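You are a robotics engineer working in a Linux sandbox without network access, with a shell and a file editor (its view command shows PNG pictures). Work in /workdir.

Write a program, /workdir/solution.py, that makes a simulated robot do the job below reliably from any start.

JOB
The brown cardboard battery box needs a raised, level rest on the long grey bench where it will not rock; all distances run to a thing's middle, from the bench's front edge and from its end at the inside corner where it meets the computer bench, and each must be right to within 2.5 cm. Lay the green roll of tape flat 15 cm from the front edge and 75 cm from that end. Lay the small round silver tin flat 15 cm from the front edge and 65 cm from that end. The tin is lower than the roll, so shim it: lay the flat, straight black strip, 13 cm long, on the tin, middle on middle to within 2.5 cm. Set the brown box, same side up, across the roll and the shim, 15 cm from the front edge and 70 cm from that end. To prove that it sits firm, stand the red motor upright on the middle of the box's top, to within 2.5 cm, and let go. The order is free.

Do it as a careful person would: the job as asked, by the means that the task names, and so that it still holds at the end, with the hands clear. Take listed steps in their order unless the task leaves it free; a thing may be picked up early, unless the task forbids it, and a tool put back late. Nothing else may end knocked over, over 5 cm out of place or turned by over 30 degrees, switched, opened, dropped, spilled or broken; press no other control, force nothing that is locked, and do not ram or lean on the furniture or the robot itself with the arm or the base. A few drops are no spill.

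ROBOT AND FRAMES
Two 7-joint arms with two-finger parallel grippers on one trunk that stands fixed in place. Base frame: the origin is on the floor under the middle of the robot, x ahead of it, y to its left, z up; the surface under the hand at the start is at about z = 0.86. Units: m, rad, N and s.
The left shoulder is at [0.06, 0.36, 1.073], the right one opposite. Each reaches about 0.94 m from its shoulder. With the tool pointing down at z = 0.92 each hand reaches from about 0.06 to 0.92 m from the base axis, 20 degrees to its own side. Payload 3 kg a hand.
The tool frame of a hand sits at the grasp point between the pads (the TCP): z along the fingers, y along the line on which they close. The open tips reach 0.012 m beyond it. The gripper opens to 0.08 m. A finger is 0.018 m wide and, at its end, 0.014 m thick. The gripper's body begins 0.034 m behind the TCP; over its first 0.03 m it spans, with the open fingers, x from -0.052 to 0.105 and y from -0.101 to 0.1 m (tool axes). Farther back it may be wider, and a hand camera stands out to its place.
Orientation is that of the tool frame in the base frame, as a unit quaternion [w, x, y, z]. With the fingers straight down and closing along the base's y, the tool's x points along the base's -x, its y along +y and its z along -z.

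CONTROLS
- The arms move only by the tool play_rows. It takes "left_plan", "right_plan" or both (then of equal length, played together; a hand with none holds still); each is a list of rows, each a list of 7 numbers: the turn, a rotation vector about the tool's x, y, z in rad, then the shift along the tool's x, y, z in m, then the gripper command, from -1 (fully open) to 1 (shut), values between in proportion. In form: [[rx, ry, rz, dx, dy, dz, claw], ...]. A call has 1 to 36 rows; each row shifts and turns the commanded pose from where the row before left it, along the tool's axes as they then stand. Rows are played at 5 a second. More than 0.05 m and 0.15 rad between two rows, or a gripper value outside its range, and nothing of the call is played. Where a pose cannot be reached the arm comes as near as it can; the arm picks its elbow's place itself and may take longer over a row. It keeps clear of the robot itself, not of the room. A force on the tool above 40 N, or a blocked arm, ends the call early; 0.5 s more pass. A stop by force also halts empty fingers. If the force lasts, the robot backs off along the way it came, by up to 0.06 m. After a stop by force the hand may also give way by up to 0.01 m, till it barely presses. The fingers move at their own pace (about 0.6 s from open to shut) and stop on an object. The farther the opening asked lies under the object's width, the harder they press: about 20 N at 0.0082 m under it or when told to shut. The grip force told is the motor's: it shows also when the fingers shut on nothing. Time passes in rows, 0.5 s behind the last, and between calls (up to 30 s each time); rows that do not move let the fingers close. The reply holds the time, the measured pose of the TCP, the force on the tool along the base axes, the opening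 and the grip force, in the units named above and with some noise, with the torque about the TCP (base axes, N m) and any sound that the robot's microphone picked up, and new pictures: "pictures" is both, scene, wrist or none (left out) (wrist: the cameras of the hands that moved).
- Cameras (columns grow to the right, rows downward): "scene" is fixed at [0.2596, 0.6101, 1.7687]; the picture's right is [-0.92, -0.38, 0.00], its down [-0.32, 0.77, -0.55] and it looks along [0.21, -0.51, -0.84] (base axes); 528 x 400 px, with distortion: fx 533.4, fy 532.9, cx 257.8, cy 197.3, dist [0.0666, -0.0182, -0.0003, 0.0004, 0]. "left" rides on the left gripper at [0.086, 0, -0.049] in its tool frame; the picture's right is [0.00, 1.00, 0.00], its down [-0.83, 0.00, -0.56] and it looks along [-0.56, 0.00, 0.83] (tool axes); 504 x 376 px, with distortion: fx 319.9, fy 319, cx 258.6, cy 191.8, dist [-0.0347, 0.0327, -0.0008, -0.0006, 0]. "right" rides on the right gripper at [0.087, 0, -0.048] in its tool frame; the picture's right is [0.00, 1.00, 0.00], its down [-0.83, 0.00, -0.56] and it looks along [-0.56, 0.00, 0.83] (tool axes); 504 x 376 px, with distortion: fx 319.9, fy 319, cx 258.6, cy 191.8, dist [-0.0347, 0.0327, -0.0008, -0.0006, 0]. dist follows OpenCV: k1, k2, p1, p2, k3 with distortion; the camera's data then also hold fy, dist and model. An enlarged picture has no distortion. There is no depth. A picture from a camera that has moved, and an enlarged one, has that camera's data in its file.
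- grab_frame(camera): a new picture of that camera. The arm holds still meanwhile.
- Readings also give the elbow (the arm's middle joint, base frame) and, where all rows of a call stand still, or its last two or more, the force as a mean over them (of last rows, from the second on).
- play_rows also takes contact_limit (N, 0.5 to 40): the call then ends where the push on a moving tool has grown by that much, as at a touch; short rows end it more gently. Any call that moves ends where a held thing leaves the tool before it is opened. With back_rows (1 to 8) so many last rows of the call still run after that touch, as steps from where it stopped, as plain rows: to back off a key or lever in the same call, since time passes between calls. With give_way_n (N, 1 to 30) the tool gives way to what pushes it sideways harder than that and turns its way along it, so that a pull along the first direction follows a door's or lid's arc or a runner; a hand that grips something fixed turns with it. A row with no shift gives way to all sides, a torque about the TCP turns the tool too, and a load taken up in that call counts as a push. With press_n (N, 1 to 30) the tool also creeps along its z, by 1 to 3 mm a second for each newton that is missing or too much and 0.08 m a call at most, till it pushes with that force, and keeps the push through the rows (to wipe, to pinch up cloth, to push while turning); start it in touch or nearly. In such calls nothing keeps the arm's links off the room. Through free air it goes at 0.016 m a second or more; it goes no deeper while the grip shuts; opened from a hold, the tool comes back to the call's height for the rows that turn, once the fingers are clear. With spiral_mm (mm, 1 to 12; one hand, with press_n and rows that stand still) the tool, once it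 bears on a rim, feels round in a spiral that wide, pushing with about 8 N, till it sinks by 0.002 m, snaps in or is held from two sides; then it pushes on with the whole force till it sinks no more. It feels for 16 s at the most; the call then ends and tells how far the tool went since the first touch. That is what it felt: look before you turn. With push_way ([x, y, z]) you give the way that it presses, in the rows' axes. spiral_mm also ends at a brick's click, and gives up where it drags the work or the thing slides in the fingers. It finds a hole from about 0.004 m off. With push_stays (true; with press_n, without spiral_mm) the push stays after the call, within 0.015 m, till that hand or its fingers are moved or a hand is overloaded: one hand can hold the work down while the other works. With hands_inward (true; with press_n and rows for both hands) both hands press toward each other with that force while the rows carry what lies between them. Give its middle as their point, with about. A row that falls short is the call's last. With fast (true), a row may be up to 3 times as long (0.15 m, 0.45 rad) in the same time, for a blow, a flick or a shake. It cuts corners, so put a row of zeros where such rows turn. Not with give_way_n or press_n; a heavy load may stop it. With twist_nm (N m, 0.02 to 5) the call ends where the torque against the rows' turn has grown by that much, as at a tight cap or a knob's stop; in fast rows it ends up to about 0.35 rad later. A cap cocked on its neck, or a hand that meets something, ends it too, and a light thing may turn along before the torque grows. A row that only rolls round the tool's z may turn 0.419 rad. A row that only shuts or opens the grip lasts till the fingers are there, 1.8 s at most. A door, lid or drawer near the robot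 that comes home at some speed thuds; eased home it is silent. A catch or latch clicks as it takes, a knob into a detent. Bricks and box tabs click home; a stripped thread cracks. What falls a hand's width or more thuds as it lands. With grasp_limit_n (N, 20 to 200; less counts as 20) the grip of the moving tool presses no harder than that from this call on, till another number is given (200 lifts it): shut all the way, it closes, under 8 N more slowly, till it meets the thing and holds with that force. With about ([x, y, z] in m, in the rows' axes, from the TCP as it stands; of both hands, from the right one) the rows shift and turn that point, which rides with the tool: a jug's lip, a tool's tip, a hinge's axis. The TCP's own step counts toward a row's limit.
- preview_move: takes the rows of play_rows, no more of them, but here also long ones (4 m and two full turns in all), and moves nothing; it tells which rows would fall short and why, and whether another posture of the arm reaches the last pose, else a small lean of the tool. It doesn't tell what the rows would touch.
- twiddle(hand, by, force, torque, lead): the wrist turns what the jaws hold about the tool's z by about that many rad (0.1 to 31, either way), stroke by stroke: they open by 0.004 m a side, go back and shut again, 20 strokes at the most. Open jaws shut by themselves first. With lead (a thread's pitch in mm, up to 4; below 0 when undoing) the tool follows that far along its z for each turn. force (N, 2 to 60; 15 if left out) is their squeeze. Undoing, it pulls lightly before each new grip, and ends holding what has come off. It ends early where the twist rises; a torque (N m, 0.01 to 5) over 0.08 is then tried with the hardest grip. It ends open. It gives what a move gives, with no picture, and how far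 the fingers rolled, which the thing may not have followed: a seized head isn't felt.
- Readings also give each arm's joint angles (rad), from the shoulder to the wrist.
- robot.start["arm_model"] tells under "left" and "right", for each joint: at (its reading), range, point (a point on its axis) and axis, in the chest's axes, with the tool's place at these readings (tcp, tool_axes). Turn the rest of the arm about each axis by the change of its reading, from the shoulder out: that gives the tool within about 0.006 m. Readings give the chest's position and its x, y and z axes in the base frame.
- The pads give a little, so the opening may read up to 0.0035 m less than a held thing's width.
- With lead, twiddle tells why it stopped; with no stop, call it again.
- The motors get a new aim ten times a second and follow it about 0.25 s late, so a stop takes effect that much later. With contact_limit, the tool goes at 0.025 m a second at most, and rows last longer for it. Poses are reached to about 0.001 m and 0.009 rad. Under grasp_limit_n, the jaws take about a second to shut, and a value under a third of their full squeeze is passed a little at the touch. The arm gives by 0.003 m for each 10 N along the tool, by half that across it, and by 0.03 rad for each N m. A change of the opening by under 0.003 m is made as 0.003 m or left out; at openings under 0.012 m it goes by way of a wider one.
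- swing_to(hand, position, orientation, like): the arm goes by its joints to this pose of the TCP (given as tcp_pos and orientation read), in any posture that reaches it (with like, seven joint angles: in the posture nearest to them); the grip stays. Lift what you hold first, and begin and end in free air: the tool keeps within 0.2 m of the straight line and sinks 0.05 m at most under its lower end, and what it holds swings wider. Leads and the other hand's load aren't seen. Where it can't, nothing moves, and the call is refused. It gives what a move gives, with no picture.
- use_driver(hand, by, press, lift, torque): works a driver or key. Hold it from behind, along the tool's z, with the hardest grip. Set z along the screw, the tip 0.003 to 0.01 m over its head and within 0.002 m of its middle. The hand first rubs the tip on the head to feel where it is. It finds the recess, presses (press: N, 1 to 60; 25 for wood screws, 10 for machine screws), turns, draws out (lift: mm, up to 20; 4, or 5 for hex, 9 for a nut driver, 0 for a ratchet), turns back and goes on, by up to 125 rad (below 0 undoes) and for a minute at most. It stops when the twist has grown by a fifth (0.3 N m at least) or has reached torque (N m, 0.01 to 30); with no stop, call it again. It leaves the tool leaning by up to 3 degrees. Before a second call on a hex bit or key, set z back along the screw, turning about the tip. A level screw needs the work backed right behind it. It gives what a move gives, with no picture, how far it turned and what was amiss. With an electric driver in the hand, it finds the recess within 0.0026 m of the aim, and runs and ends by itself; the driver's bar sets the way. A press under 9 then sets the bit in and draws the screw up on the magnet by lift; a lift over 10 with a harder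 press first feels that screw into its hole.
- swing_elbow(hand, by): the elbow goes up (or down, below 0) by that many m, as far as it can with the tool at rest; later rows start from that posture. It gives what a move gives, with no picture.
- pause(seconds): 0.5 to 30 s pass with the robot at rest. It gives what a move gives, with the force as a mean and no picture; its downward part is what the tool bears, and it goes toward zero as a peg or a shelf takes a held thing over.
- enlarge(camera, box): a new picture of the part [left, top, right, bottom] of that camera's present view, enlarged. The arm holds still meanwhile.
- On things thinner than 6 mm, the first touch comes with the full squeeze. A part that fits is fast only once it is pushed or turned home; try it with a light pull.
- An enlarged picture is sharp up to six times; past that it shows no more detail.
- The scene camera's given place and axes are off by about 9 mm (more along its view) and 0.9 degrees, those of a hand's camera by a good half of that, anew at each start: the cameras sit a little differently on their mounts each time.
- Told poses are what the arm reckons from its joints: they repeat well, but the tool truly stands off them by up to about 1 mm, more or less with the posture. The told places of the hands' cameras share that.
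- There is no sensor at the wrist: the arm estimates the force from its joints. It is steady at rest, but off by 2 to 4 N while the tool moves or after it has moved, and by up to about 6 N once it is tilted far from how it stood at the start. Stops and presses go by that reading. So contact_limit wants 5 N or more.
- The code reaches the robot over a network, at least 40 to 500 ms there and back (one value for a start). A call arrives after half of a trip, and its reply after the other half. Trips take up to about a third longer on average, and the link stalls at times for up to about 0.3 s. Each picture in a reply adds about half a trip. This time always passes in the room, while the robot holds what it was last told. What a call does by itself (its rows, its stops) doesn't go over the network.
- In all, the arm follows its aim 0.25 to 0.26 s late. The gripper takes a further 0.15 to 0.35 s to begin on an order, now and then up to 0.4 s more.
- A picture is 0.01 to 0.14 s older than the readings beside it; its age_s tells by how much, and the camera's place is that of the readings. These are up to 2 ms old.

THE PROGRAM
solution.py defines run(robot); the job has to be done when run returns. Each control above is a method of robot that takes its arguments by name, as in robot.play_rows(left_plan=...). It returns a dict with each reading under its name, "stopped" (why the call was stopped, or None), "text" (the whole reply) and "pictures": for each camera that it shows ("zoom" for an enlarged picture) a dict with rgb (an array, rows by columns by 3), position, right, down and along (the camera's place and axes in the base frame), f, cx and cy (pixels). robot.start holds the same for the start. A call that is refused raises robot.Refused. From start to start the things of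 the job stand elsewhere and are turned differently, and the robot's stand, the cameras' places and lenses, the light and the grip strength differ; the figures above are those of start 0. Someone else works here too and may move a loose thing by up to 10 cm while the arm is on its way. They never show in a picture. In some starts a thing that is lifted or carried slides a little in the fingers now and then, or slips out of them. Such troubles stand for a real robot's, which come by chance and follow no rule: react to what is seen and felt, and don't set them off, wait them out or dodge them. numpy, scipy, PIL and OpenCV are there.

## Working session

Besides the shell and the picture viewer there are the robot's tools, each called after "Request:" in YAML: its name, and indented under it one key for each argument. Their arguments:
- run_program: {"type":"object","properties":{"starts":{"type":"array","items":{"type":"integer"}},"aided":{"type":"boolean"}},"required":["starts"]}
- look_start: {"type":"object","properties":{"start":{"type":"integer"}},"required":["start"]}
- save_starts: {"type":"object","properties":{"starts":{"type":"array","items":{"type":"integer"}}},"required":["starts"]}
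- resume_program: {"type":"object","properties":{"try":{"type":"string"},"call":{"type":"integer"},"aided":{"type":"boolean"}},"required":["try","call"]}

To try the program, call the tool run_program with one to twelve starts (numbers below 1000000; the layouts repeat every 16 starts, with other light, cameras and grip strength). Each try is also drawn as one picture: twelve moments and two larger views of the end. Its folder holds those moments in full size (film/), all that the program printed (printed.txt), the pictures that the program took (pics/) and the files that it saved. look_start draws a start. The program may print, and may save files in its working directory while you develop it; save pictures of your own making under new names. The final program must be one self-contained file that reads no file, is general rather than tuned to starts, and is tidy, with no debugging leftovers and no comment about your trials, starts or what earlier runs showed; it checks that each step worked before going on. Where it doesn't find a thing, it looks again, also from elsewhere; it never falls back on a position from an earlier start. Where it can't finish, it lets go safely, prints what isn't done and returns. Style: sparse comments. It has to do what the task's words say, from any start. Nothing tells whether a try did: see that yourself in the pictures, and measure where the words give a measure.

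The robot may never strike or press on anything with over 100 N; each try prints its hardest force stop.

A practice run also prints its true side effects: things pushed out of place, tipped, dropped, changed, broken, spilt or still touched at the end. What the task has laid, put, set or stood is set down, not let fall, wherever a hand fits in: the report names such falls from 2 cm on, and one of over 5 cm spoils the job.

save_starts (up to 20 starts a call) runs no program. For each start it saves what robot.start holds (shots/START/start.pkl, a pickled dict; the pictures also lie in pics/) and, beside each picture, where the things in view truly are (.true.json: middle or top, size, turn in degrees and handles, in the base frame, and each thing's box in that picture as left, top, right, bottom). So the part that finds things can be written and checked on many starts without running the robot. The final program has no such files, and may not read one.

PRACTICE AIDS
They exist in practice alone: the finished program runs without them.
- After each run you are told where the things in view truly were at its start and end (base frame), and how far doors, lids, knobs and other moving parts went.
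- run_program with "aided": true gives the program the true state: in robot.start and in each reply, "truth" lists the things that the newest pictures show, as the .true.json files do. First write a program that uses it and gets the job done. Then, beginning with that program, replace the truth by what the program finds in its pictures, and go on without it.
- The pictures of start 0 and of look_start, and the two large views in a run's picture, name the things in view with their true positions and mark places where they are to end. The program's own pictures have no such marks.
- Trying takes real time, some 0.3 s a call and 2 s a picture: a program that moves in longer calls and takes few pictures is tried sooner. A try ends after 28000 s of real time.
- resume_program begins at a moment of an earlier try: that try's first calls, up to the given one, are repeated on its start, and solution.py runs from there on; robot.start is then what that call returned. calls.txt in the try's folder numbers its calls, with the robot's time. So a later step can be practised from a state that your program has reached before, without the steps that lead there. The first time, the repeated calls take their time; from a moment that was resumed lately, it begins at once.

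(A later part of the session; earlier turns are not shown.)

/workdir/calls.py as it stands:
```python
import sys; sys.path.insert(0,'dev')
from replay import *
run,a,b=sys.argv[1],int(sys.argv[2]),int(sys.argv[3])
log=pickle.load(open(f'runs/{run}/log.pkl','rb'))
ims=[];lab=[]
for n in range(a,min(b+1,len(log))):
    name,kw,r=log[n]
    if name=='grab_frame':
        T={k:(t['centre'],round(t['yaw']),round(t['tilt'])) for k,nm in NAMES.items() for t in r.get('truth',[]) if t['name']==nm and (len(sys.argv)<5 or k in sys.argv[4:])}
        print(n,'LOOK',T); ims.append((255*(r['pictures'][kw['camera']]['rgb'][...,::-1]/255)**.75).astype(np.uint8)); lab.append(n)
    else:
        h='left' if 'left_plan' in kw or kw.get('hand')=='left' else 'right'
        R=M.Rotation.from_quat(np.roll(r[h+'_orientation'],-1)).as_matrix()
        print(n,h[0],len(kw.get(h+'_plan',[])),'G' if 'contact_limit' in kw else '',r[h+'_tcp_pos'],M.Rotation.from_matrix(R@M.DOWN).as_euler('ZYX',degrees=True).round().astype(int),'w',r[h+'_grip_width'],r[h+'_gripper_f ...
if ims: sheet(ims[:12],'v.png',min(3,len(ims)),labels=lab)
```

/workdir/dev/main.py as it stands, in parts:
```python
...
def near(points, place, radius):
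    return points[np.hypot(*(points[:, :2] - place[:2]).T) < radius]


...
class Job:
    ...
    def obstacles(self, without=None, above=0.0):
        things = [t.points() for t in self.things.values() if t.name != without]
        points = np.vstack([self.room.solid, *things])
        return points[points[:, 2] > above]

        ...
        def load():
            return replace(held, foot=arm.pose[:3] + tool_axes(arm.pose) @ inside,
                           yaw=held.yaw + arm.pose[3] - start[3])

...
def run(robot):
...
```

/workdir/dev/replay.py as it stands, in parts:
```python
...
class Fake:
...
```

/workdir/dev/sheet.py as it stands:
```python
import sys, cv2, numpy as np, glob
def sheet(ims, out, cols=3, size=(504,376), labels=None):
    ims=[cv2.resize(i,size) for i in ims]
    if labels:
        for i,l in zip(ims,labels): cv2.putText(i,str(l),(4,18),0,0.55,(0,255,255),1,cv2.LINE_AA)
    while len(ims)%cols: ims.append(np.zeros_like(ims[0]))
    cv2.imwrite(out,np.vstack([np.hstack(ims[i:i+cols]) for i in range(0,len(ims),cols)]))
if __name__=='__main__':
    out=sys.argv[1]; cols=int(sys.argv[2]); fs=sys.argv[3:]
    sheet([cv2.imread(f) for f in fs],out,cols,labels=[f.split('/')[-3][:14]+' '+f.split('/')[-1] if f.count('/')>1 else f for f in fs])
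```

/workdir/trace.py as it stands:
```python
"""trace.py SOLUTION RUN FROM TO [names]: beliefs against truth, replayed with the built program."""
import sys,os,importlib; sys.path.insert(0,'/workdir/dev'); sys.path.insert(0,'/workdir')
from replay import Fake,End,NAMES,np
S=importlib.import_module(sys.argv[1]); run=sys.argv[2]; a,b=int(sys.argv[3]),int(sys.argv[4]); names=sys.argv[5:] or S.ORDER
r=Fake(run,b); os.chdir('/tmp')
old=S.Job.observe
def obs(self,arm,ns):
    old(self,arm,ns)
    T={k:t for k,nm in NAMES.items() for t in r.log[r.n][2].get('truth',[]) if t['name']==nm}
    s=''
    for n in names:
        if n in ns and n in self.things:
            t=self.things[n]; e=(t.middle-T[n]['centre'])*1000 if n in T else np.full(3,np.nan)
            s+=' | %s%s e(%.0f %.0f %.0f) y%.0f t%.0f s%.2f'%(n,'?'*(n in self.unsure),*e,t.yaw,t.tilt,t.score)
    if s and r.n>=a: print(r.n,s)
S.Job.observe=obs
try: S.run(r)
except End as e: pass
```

Request:
run_program:
  starts: [10,11,15]
  aided: true

```text
start 10: the program ran to its end; ended at 360 s after 182 calls; force stops 0; side effects: none; picture: runs/011_start10/film.png
truly, at the start (base frame, m): insulating tape middle [0.6, -0.02, 0.869], turned -180.0 degrees; solder paste tin middle [0.62, -0.17, 0.867], turned -180.0 degrees; frame arm middle [0.39, 0.0, 0.862], turned -90.0 degrees; battery box middle [0.565, 0.33, 1.01], turned -176.0 degrees; brushless motor middle [0.592, -0.3, 0.879], turned -180.0 degrees; black mapping drone first propeller middle [0.39, 0.13, 1.001], turned to -0.0 degrees (shut 0.0, open 360.0); black mapping drone second propeller middle [0.72, 0.13, 1.001], turned to 0.0 degrees (shut 0.0, open 360.0); black mapping drone middle [0.555, 0.33, 0.927], turned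 -180.0 degrees; telemetry radio middle [0.66, -0.562, 1.02], turned -180.0 degrees; gimbal box middle [0.61, -0.55, 0.915], turned -178.0 degrees; grey inspection drone fourth propeller middle [0.435, 0.535, 1.12], turned to 0.0 degrees (shut 0.0, open 360.0)
truly, at the end (base frame, m): insulating tape middle [0.429, -0.126, 0.87], turned -161.0 degrees; solder paste tin middle [0.45, -0.227, 0.867], turned 165.0 degrees; frame arm middle [0.447, -0.235, 0.876], turned -172.0 degrees; battery box middle [0.449, -0.177, 0.909], turned 90.0 degrees; brushless motor middle [0.44, -0.178, 0.958], turned 180.0 degrees; grey inspection drone fourth propeller middle [0.435, 0.535, 1.12], turned to 0.0 degrees (shut 0.0, open 360.0); black mapping drone fourth propeller middle [0.39, 0.53, 1.001], turned to 0.0 degrees (shut 0.0, open 360.0); grey inspection drone first propeller middle [0.675, 0.535, 1.12], turned to 0.0 degrees (shut 0.0, open 360.0); black mapping drone first propeller middle [0.39, 0.13, 1.001], turned to 0.0 degrees (shut 0.0, open 360.0); black mapping drone middle [0.555, 0.33, 0.927], turned -180.0 degrees; speed controller middle [0.39, -0.49, 0.865], turned -150.0 degrees; grey inspection drone middle [0.555, 0.735, 0.986], turned -90.0 degrees; telemetry radio middle [0.66, -0.562, 1.02], turned -180.0 degrees
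truly, parts that move: black mapping drone first propeller turns from 0 (shut) to 360 (open) degrees: -0 at the start, -0 to -0 on the way, 0 at the end; black mapping drone second propeller turns from 0 (shut) to 360 (open) degrees: 0 at the start, 0 to 0 on the way, 0 at the end; grey inspection drone fourth propeller turns from 0 (shut) to 360 (open) degrees: 0 at the start, 0 to 0 on the way, 0 at the end; grey inspection drone first propeller turns from 0 (shut) to 360 (open) degrees: 0 at the start, 0 to 0 on the way, 0 at the end; black mapping drone fourth propeller turns from 0 (shut) to 360 (open) degrees: -0 at the start, -0 to -0 on the way, 0 at the end; black mapping drone third propeller turns from 0 (shut) to 360 (open) degrees: 0 at the start, 0 to 0 on the way, 0 at the end
Setback: the strip slipped out of the fingers.
Setback: the box slipped out of the fingers.
Setback: the right hand met something on its way down.
Setback: the motor slipped out of the fingers.
The job is done.
#33 tin r y30>15 l0 s0 c0.0 h4 #49 strip r y90>0 l0 s-48 c2.6 h5 DROP0.88#57 #68 strip r y11>0 l0 s0 c0.0 h5 #85 tape r y15>30 l0 s0 c0.0 h4 #102 box l y4>-90 l0 s0 c0.6 h21 DROP0.93#109 #125 box r y102>90 l0 s0 c6.0 #133 box l y-77>-90 l0 s0 c1.1 h6 #149 motor r y0>0 l0 s0 c0.0 h11 DROP0.91#156 #167 motor r y0>0 l0 s0 c0.0 h11 t=360

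start 11: the program ran to its end; ended at 925 s after 355 calls; force stops 0; side effects: weigh motor tipped; weigh motor was dropped, not set down; picture: runs/011_start11/film.png
truly, at the start (base frame, m): insulating tape middle [0.55, -0.02, 0.869], turned -180.0 degrees; solder paste tin middle [0.57, -0.17, 0.867], turned -180.0 degrees; frame arm middle [0.34, 0.0, 0.862], turned -90.0 degrees; battery box middle [0.515, 0.33, 1.01], turned -176.0 degrees; brushless motor middle [0.542, -0.3, 0.879], turned -180.0 degrees; black mapping drone second propeller middle [0.67, 0.13, 1.001], turned to 0.0 degrees (shut 0.0, open 360.0); black mapping drone first propeller middle [0.34, 0.13, 1.001], turned to -0.0 degrees (shut 0.0, open 360.0); black mapping drone middle [0.505, 0.33, 0.927], turned -180.0 degrees; telemetry radio middle [0.61, -0.562, 1.02], turned -180.0 degrees; grey inspection drone fourth propeller middle [0.385, 0.535, 1.12], turned to 0.0 degrees (shut 0.0, open 360.0); gimbal box middle [0.56, -0.55, 0.915], turned -178.0 degrees; speed controller middle [0.34, -0.49, 0.865], turned -150.0 degrees; black mapping drone third propeller middle [0.67, 0.53, 1.001], turned to 0.0 degrees (shut 0.0, open 360.0)
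truly, at the end (base frame, m): insulating tape middle [0.399, -0.125, 0.87], turned 165.0 degrees; solder paste tin middle [0.397, -0.228, 0.867], turned 166.0 degrees; frame arm middle [0.4, -0.229, 0.876], turned -179.0 degrees; battery box middle [0.399, -0.177, 0.909], turned 91.0 degrees; brushless motor middle [0.474, -0.187, 0.89], turned -103.0 degrees; grey inspection drone fourth propeller middle [0.385, 0.535, 1.12], turned to 0.0 degrees (shut 0.0, open 360.0); black mapping drone middle [0.505, 0.33, 0.927], turned 180.0 degrees; telemetry radio middle [0.61, -0.562, 1.02], turned -180.0 degrees; black mapping drone first propeller middle [0.34, 0.13, 1.001], turned to 0.0 degrees (shut 0.0, open 360.0); speed controller middle [0.34, -0.49, 0.865], turned -150.0 degrees; gimbal box middle [0.56, -0.55, 0.915], turned -178.0 degrees
truly, parts that move: black mapping drone second propeller turns from 0 (shut) to 360 (open) degrees: 0 at the start, 0 to 0 on the way, 0 at the end; black mapping drone first propeller turns from 0 (shut) to 360 (open) degrees: -0 at the start, -0 to -0 on the way, 0 at the end; grey inspection drone fourth propeller turns from 0 (shut) to 360 (open) degrees: 0 at the start, 0 to 0 on the way, 0 at the end; black mapping drone third propeller turns from 0 (shut) to 360 (open) degrees: 0 at the start, 0 to 0 on the way, 0 at the end; grey inspection drone first propeller turns from 0 (shut) to 360 (open) degrees: 0 at the start, 0 to 0 on the way, 0 at the end; black mapping drone fourth propeller turns from 0 (shut) to 360 (open) degrees: -0 at the start, -0 to -0 on the way, -0 at the end
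Setback: the strip slipped out of the fingers.
Setback: the box slipped out of the fingers.
Setback: the motor slipped out of the fingers.
Setback: no hand can get at the motor.
Setback: no hand can get at the motor.
Setback: the right hand met something on its way down.
Setback: the motor is not where it was.
Setback: the right hand met something on its way down.
STOP 220 left stopped in row 2 (left hand): the held thing  [0.4651, -0.1951, 0.8862] [-1.4, -1.4, 1.1] 0.0275
Setback: the fingers closed to 0.028 m on the motor.
Setback: no hand can get at the strip.
Setback: the left hand met something on its way down.
Setback: no hand can get at the strip.
Setback: no hand can get at the motor.
Not done: motor.
#33 tin r y30>15 l0 s0 c0.0 h4 #49 strip r y90>0 l0 s-48 c2.5 h5 DROP0.90#57 #68 strip r y6>0 l0 s-48 c6.8 h5 #85 tape r y-15>-30 l0 s0 c0.0 h3 #102 box l y4>-90 l0 s0 c0.4 h21 DROP0.98#109 #121 motor r y0>0 l0 s0 c0.0 h18 DROP0.73#128 #153 box r y90>90 l0 s0 c8.1 h6 #168 motor r y90>0 l-12 s0 c6.0 #207 motor r y75>30 l-12 s0 c7.8 #215 motor l y-105>-150 l15 s0 c8.5 #229 box r y90>90 l0 s0 c5.3 h6 #248 box r y90>90 l0 s0 c6.0 h6 #263 box r y90>90 l0 s0 c5.5 h6 #282 box r y90>90 l0 s0 c5.6 h6 #297 box r y90>90 l0 s0 c5.4 h6 #316 box r y90>91 l0 s0 c5.7 h6 #331 box r y90>90 l0 s0 c5.3 h6 t=924

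start 15: the program ran to its end; ended at 344 s after 175 calls; force stops 0; side effects: none; picture: runs/011_start15/film.png
truly, at the start (base frame, m): insulating tape middle [0.6, -0.02, 0.869], turned 180.0 degrees; solder paste tin middle [0.62, -0.17, 0.867], turned 180.0 degrees; frame arm middle [0.39, 0.0, 0.862], turned -90.0 degrees; battery box middle [0.565, 0.33, 1.01], turned -176.0 degrees; brushless motor middle [0.592, -0.3, 0.879], turned 180.0 degrees; black mapping drone first propeller middle [0.39, 0.13, 1.001], turned to -0.0 degrees (shut 0.0, open 360.0); black mapping drone second propeller middle [0.72, 0.13, 1.001], turned to 0.0 degrees (shut 0.0, open 360.0); black mapping drone middle [0.555, 0.33, 0.927], turned 180.0 degrees; telemetry radio middle [0.66, -0.563, 1.02], turned 180.0 degrees; speed controller middle [0.39, -0.49, 0.865], turned -150.0 degrees; gimbal box middle [0.61, -0.55, 0.915], turned -178.0 degrees
truly, at the end (base frame, m): drone bench top [0.54, 0.6, 0.86], turned 180.0 degrees; solder paste tin middle [0.448, -0.23, 0.867], turned 165.0 degrees; frame arm middle [0.447, -0.231, 0.876], turned 180.0 degrees; battery box middle [0.454, -0.183, 0.909], turned 88.0 degrees; brushless motor middle [0.448, -0.178, 0.958], turned 142.0 degrees; grey inspection drone fourth propeller middle [0.435, 0.535, 1.12], turned to 0.0 degrees (shut 0.0, open 360.0); black mapping drone fourth propeller middle [0.39, 0.53, 1.001], turned to 0.0 degrees (shut 0.0, open 360.0); grey inspection drone first propeller middle [0.675, 0.535, 1.12], turned to 0.0 degrees (shut 0.0, open 360.0); black mapping drone first propeller middle [0.39, 0.13, 1.001], turned to 0.0 degrees (shut 0.0, open 360.0); black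 mapping drone middle [0.555, 0.33, 0.927], turned 180.0 degrees; speed controller middle [0.39, -0.49, 0.865], turned -150.0 degrees; grey inspection drone middle [0.555, 0.735, 0.986], turned -90.0 degrees; telemetry radio middle [0.66, -0.563, 1.02], turned 180.0 degrees
truly, parts that move: black mapping drone first propeller turns from 0 (shut) to 360 (open) degrees: -0 at the start, -0 to -0 on the way, 0 at the end; black mapping drone second propeller turns from 0 (shut) to 360 (open) degrees: 0 at the start, 0 to 0 on the way, 0 at the end; grey inspection drone first propeller turns from 0 (shut) to 360 (open) degrees: 0 at the start, 0 to 0 on the way, 0 at the end; black mapping drone fourth propeller turns from 0 (shut) to 360 (open) degrees: -0 at the start, -0 to -0 on the way, 0 at the end; grey inspection drone fourth propeller turns from 0 (shut) to 360 (open) degrees: 0 at the start, 0 to 0 on the way, 0 at the end; black mapping drone third propeller turns from 0 (shut) to 360 (open) degrees: 0 at the start, 0 to 0 on the way, 0 at the end
Setback: the strip slipped out of the fingers.
Setback: the box slipped out of the fingers.
STOP 127 right stopped in row 3 (right hand): the held thing [0.6017, -0.3002, 0.9178] [-0.6, 0.3, -2.0] 0.0207
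Setback: the motor slipped out of the fingers.
Setback: the motor is not where it was.
Setback: the motor slipped out of the fingers.
The job is done.
#33 tin r y30>15 l0 s0 c0.0 h3 #49 strip r y90>0 l0 s-48 c2.5 h5 DROP0.94#57 #68 strip r y6>0 l0 s0 c0.0 h5 #85 tape r y15>30 l0 s0 c0.0 h4 #102 box l y4>-90 l0 s0 c0.6 h20 DROP0.99#109 #121 motor r y15>0 l0 s0 c0.0 #136 motor r y15>0 l0 s0 c0.0 #142 motor r y90>45 l0 s0 c1.0 h11 DROP0.70#149 #160 motor r y0>0 l0 s0 c0.0 h11 t=344
```

```bash
cd /workdir && cp solution.py dev/sol_011.py; python calls.py 011_start11 121 222 motor | grep -E "LOOK|G " | cut -c1-150; python trace.py sol_011 011_start11 120 222 motor | grep -v '^#' | cut -c1-100
```

```text
121 LOOK {'motor': ([0.542, -0.3, 0.879], -180, 0)}
123 r 6 G [0.5513, -0.2998, 0.9329] [0 0 0] w 0.0799 0.0 F [-0.6, -2.5, -1.4] 
124 LOOK {'motor': ([0.542, -0.3, 0.879], -180, 0)}
125 r 13 G [0.5522, -0.2996, 0.8828] [0 0 0] w 0.0799 0.0 F [0.0, -2.0, -1.1] 
137 LOOK {'motor': ([0.478, -0.19, 0.891], -89, 90)}
139 LOOK {'motor': ([0.478, -0.19, 0.891], -89, 90)}
141 LOOK {'motor': ([0.478, -0.19, 0.891], -89, 90)}
143 LOOK {'motor': ([0.478, -0.19, 0.891], -89, 90)}
145 LOOK {'motor': ([0.478, -0.19, 0.891], -89, 90)}
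147 LOOK {'motor': ([0.478, -0.19, 0.891], -89, 90)}
149 LOOK {'motor': ([0.478, -0.19, 0.891], -89, 90)}
151 LOOK {'motor': ([0.478, -0.19, 0.891], -89, 90)}
153 LOOK {'motor': ([0.478, -0.19, 0.891], -89, 90)}
155 r 6 G [0.3984, -0.1775, 0.9739] [90  0  0] w 0.0796 0.1 F [-1.6, -1.4, 0.3] 
156 LOOK {'motor': ([0.478, -0.19, 0.891], -89, 90)}
157 r 14 G [0.398, -0.177, 0.9189] [90  0  0] w 0.0796 0.0 F [-0.8, -1.5, -2.0] 
161 r 5 G [0.5472, -0.0762, 0.9111] [90  0  0] w 0.0751 32.5 F [0.4, -0.3, -11.3] 
162 r 21 G [0.5475, -0.0765, 0.9004] [90  0  0] w 0.0751 31.7 F [-0.7, -2.0, -12.1] in row 8 (right hand): the force on the tool changed by as muc
166 LOOK {'motor': ([0.478, -0.19, 0.891], -89, 90)}
168 LOOK {'motor': ([0.478, -0.19, 0.891], -89, 90)}
170 r 6 G [0.475, -0.1927, 0.9325] [ 90 -12   0] w 0.0799 0.1 F [1.0, -1.8, -2.0] 
171 LOOK {'motor': ([0.478, -0.19, 0.891], -89, 90)}
172 r 15 G [0.4654, -0.1752, 0.8907] [ 90 -12   0] w 0.0799 0.1 F [-0.7, -1.2, -3.1] in row 15 (right hand): the force on the tool changed by as mu
176 LOOK {'motor': ([0.478, -0.196, 0.891], -89, 90)}
179 LOOK {'motor': ([0.478, -0.196, 0.891], -89, 90)}
181 LOOK {'motor': ([0.478, -0.196, 0.891], -89, 90)}
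183 LOOK {'motor': ([0.478, -0.196, 0.891], -89, 90)}
185 LOOK {'motor': ([0.478, -0.196, 0.891], -89, 90)}
187 LOOK {'motor': ([0.478, -0.196, 0.891], -89, 90)}
189 LOOK {'motor': ([0.478, -0.196, 0.891], -89, 90)}
191 LOOK {'motor': ([0.478, -0.196, 0.891], -89, 90)}
193 LOOK {'motor': ([0.478, -0.196, 0.891], -89, 90)}
196 LOOK {'motor': ([0.478, -0.196, 0.891], -89, 90)}
198 LOOK {'motor': ([0.478, -0.196, 0.891], -89, 90)}
200 LOOK {'motor': ([0.478, -0.196, 0.891], -89, 90)}
202 LOOK {'motor': ([0.478, -0.196, 0.891], -89, 90)}
205 LOOK {'motor': ([0.478, -0.196, 0.891], -89, 90)}
207 LOOK {'motor': ([0.478, -0.196, 0.891], -89, 90)}
209 r 6 G [0.4672, -0.1978, 0.933] [ 75 -12   0] w 0.0799 0.0 F [0.3, -1.4, -1.9] 
210 LOOK {'motor': ([0.478, -0.196, 0.891], -89, 90)}
211 r 13 G [0.4737, -0.187, 0.8896] [ 75 -12   0] w 0.0799 0.0 F [-0.4, -1.8, -1.4] in row 13 (right hand): the force on the tool changed by as mu
215 LOOK {'motor': ([0.479, -0.195, 0.89], -89, 90)}
217 l 6 G [0.4605, -0.2099, 0.9313] [-105   14    0] w 0.0796 0.0 F [0.1, -1.3, 0.4] 
218 LOOK {'motor': ([0.479, -0.195, 0.89], -89, 90)}
219 l 13 G [0.4655, -0.1947, 0.8861] [-105   15    0] w 0.0796 0.0 F [-1.5, -1.6, 1.3] in row 13 (left hand): the force on the tool changed by as muc
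Setback: the strip slipped out of the fingers.
Setback: the box slipped out of the fingers.
121  | motor e(9 0 0) y0 t0 s0.86
124  | motor e(10 0 0) y0 t0 s0.87
Setback: the motor slipped out of the fingers.
137  | motor? e(-17 2 151) y-0 t0 s0.87
139  | motor? e(-17 2 151) y-0 t0 s0.87
141  | motor? e(-17 2 151) y-0 t0 s0.87
143  | motor? e(-17 2 151) y-0 t0 s0.87
145  | motor? e(-17 2 151) y-0 t0 s0.87
147  | motor? e(-17 2 151) y-0 t0 s0.87
149  | motor? e(-17 2 151) y-0 t0 s0.87
151  | motor e(-11 -0 -12) y0 t0 s0.45
Setback: no hand can get at the motor.
Setback: no hand can get at the motor.
166  | motor e(1 -0 -12) y0 t0 s0.60
168  | motor e(-4 9 -12) y0 t0 s0.48
171  | motor e(-13 17 -12) y0 t0 s0.55
Setback: the right hand met something on its way down.
176  | motor? e(-13 23 -12) y0 t0 s0.55
Setback: the motor is not where it was.
179  | motor? e(-13 23 -12) y0 t0 s0.55
181  | motor? e(-13 23 -12) y0 t0 s0.55
183  | motor? e(-13 23 -12) y0 t0 s0.55
185  | motor? e(-13 23 -12) y0 t0 s0.55
187  | motor? e(-13 23 -12) y0 t0 s0.55
189  | motor? e(-13 23 -12) y0 t0 s0.55
191  | motor? e(-13 23 -12) y0 t0 s0.55
193  | motor? e(-13 23 -12) y0 t0 s0.55
196  | motor? e(-13 23 -12) y0 t0 s0.55
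198  | motor? e(-13 23 -12) y0 t0 s0.55
200  | motor? e(-13 23 -12) y0 t0 s0.55
202  | motor? e(-13 23 -12) y0 t0 s0.55
205  | motor e(-9 6 -12) y0 t0 s0.44
207  | motor e(-8 10 -12) y0 t0 s0.49
210  | motor e(-4 11 -12) y0 t0 s0.55
Setback: the right hand met something on its way down.
215  | motor e(-14 0 -11) y0 t0 s0.50
218  | motor e(-14 2 -11) y0 t0 s0.50
STOP 220 left stopped in row 2 (left hand): the held thing  [0.4651, -0.1951, 0.8862] [-1.4, -1.4, 1
Setback: the fingers closed to 0.028 m on the motor.
```

View /workdir/v.png

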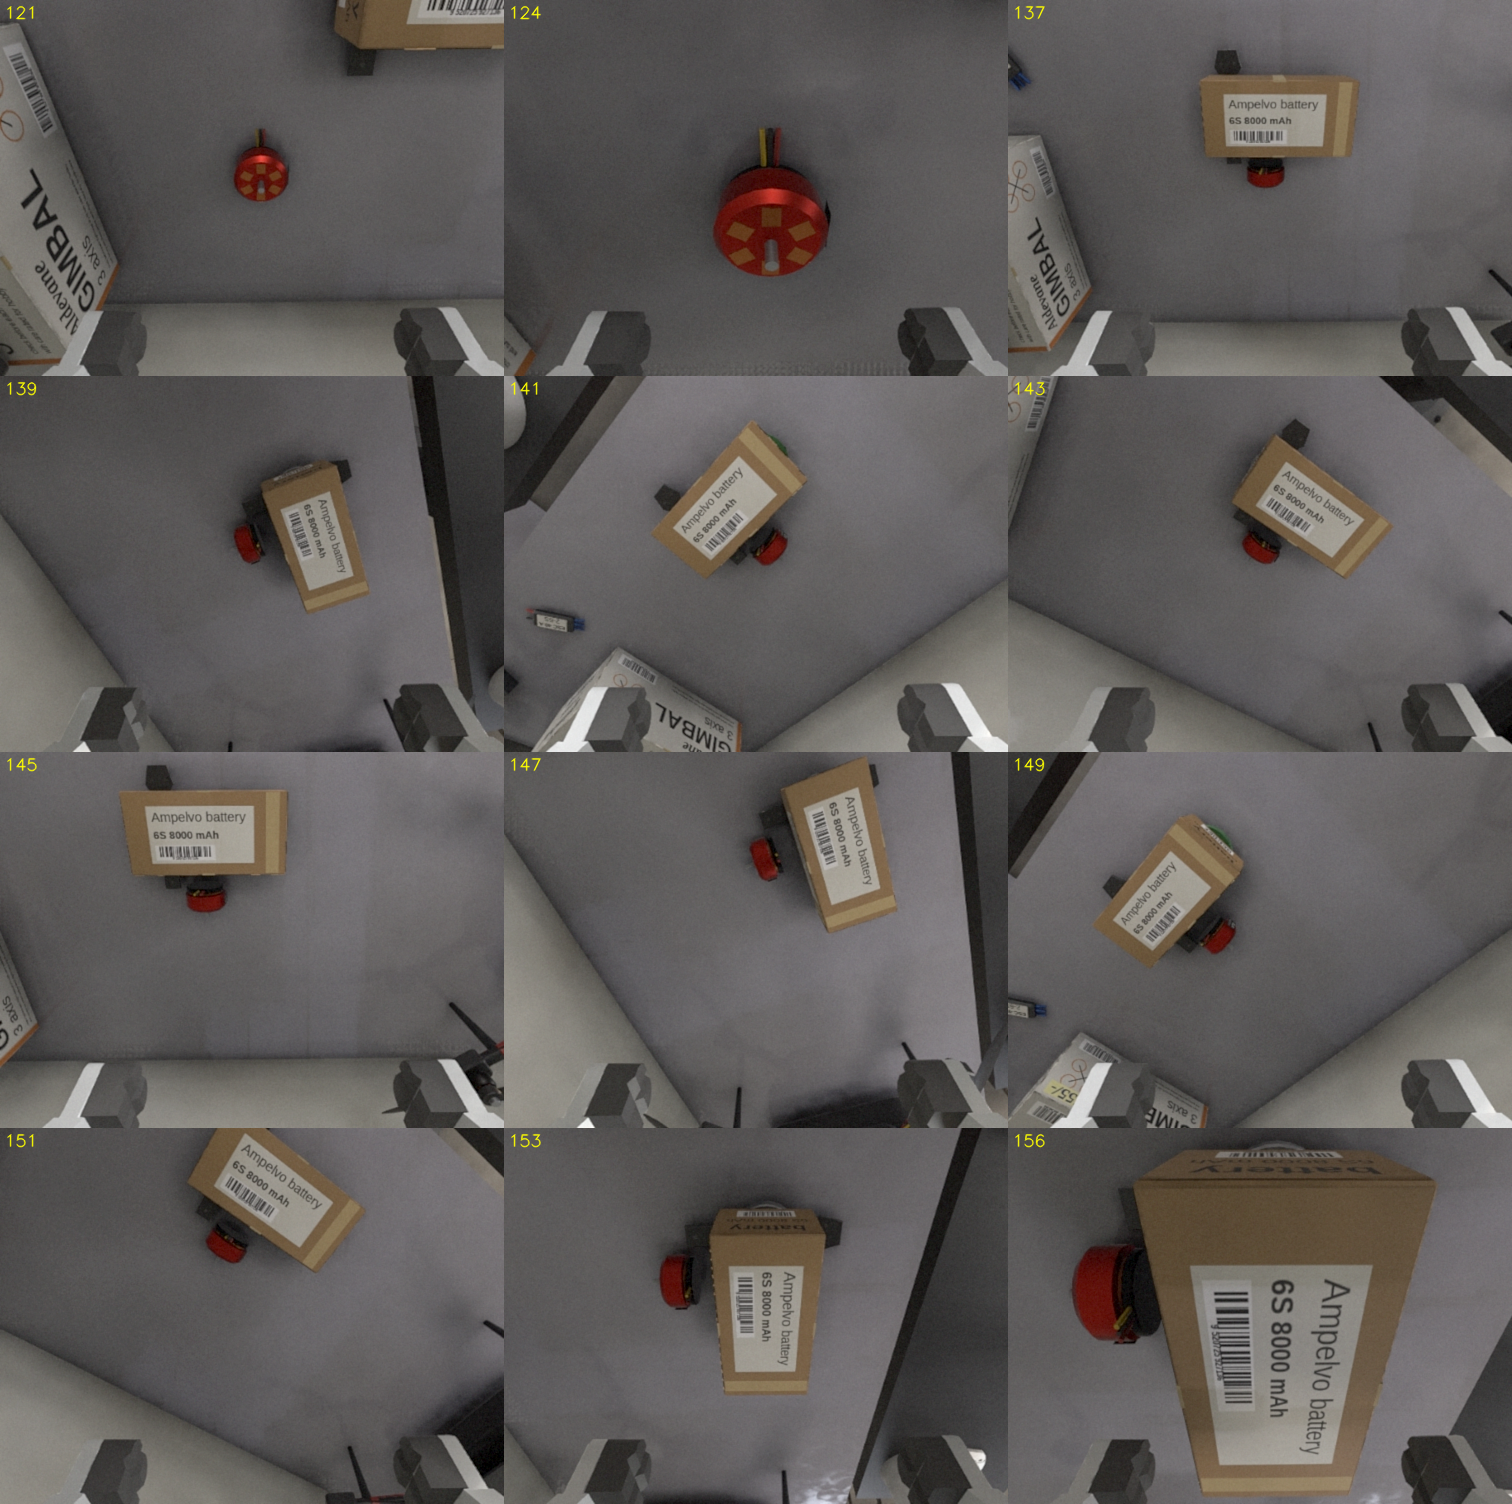

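```bash
cd /workdir && cat > t8.py <<'EOF'
import sys,os,pickle; sys.path.insert(0,'/workdir/dev')
from replay import Fake,End,np
import sol_011 as S
np.set_printoptions(linewidth=200,suppress=True,precision=3)
r=Fake('011_start11',129); os.chdir('/tmp')
old=S.Job.route
def route(self,arm,end,load=None):
    p=old(self,arm,end,load)
    if load and load.name=='motor':
        print(arm.pose,end); print(np.array(p)[:,:4].T)
        pts=S.near(self.obstacles('motor'),(arm.pose+end)/2,.25); hi=pts[pts[:,2]>.96]; print(len(hi)); print(hi[hi[:,1]>-.45][:20].T, self.things['box'])
    return p
S.Job.route=route
try: S.run(r)
except End: pass
EOF
python t8.py | grep -v Setb
```

```text
[ 0.552 -0.3    0.917 -0.    -0.115  0.344] [ 0.397 -0.177  0.996  0.3    0.     0.   ]
[[ 0.552  0.546  0.54   0.534  0.527  0.519  0.509  0.499  0.487  0.474  0.46   0.445  0.43   0.413  0.397  0.397]
 [-0.301 -0.285 -0.27  -0.255 -0.241 -0.228 -0.217 -0.208 -0.2   -0.193 -0.188 -0.184 -0.181 -0.179 -0.177 -0.177]
 [ 1.037  1.064  1.064  1.048  1.032  1.017  1.001  0.996  0.996  0.996  0.996  0.996  0.996  0.996  0.996  0.996]
 [-0.     0.021  0.043  0.064  0.085  0.107  0.128  0.15   0.171  0.193  0.214  0.236  0.257  0.279  0.3    0.3  ]]
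343
[[ 0.489  0.489  0.499]
 [-0.387 -0.387 -0.387]
 [ 1.072  1.082  1.072]] Thing(name='box', foot=array([ 0.397, -0.177,  0.879]), yaw=np.float64(270.0222811968646), pitch=np.float64(-0.0), roll=np.float64(-0.0), score=np.float64(0.9810471657291215))
#33 tin r y30>15 l0 s0 c0.0 h4 #49 strip r y90>0 l0 s-48 c2.5 h5 DROP0.90#57 #68 strip r y6>0 l0 s-48 c6.8 h5 #85 tape r y-15>-30 l0 s0 c0.0 h3 #102 box l y4>-90 l0 s0 c0.4 h21 DROP0.98#109 #121 motor r y0>0 l0 s0 c0.0 h18 DROP0.73#128 t=315
```

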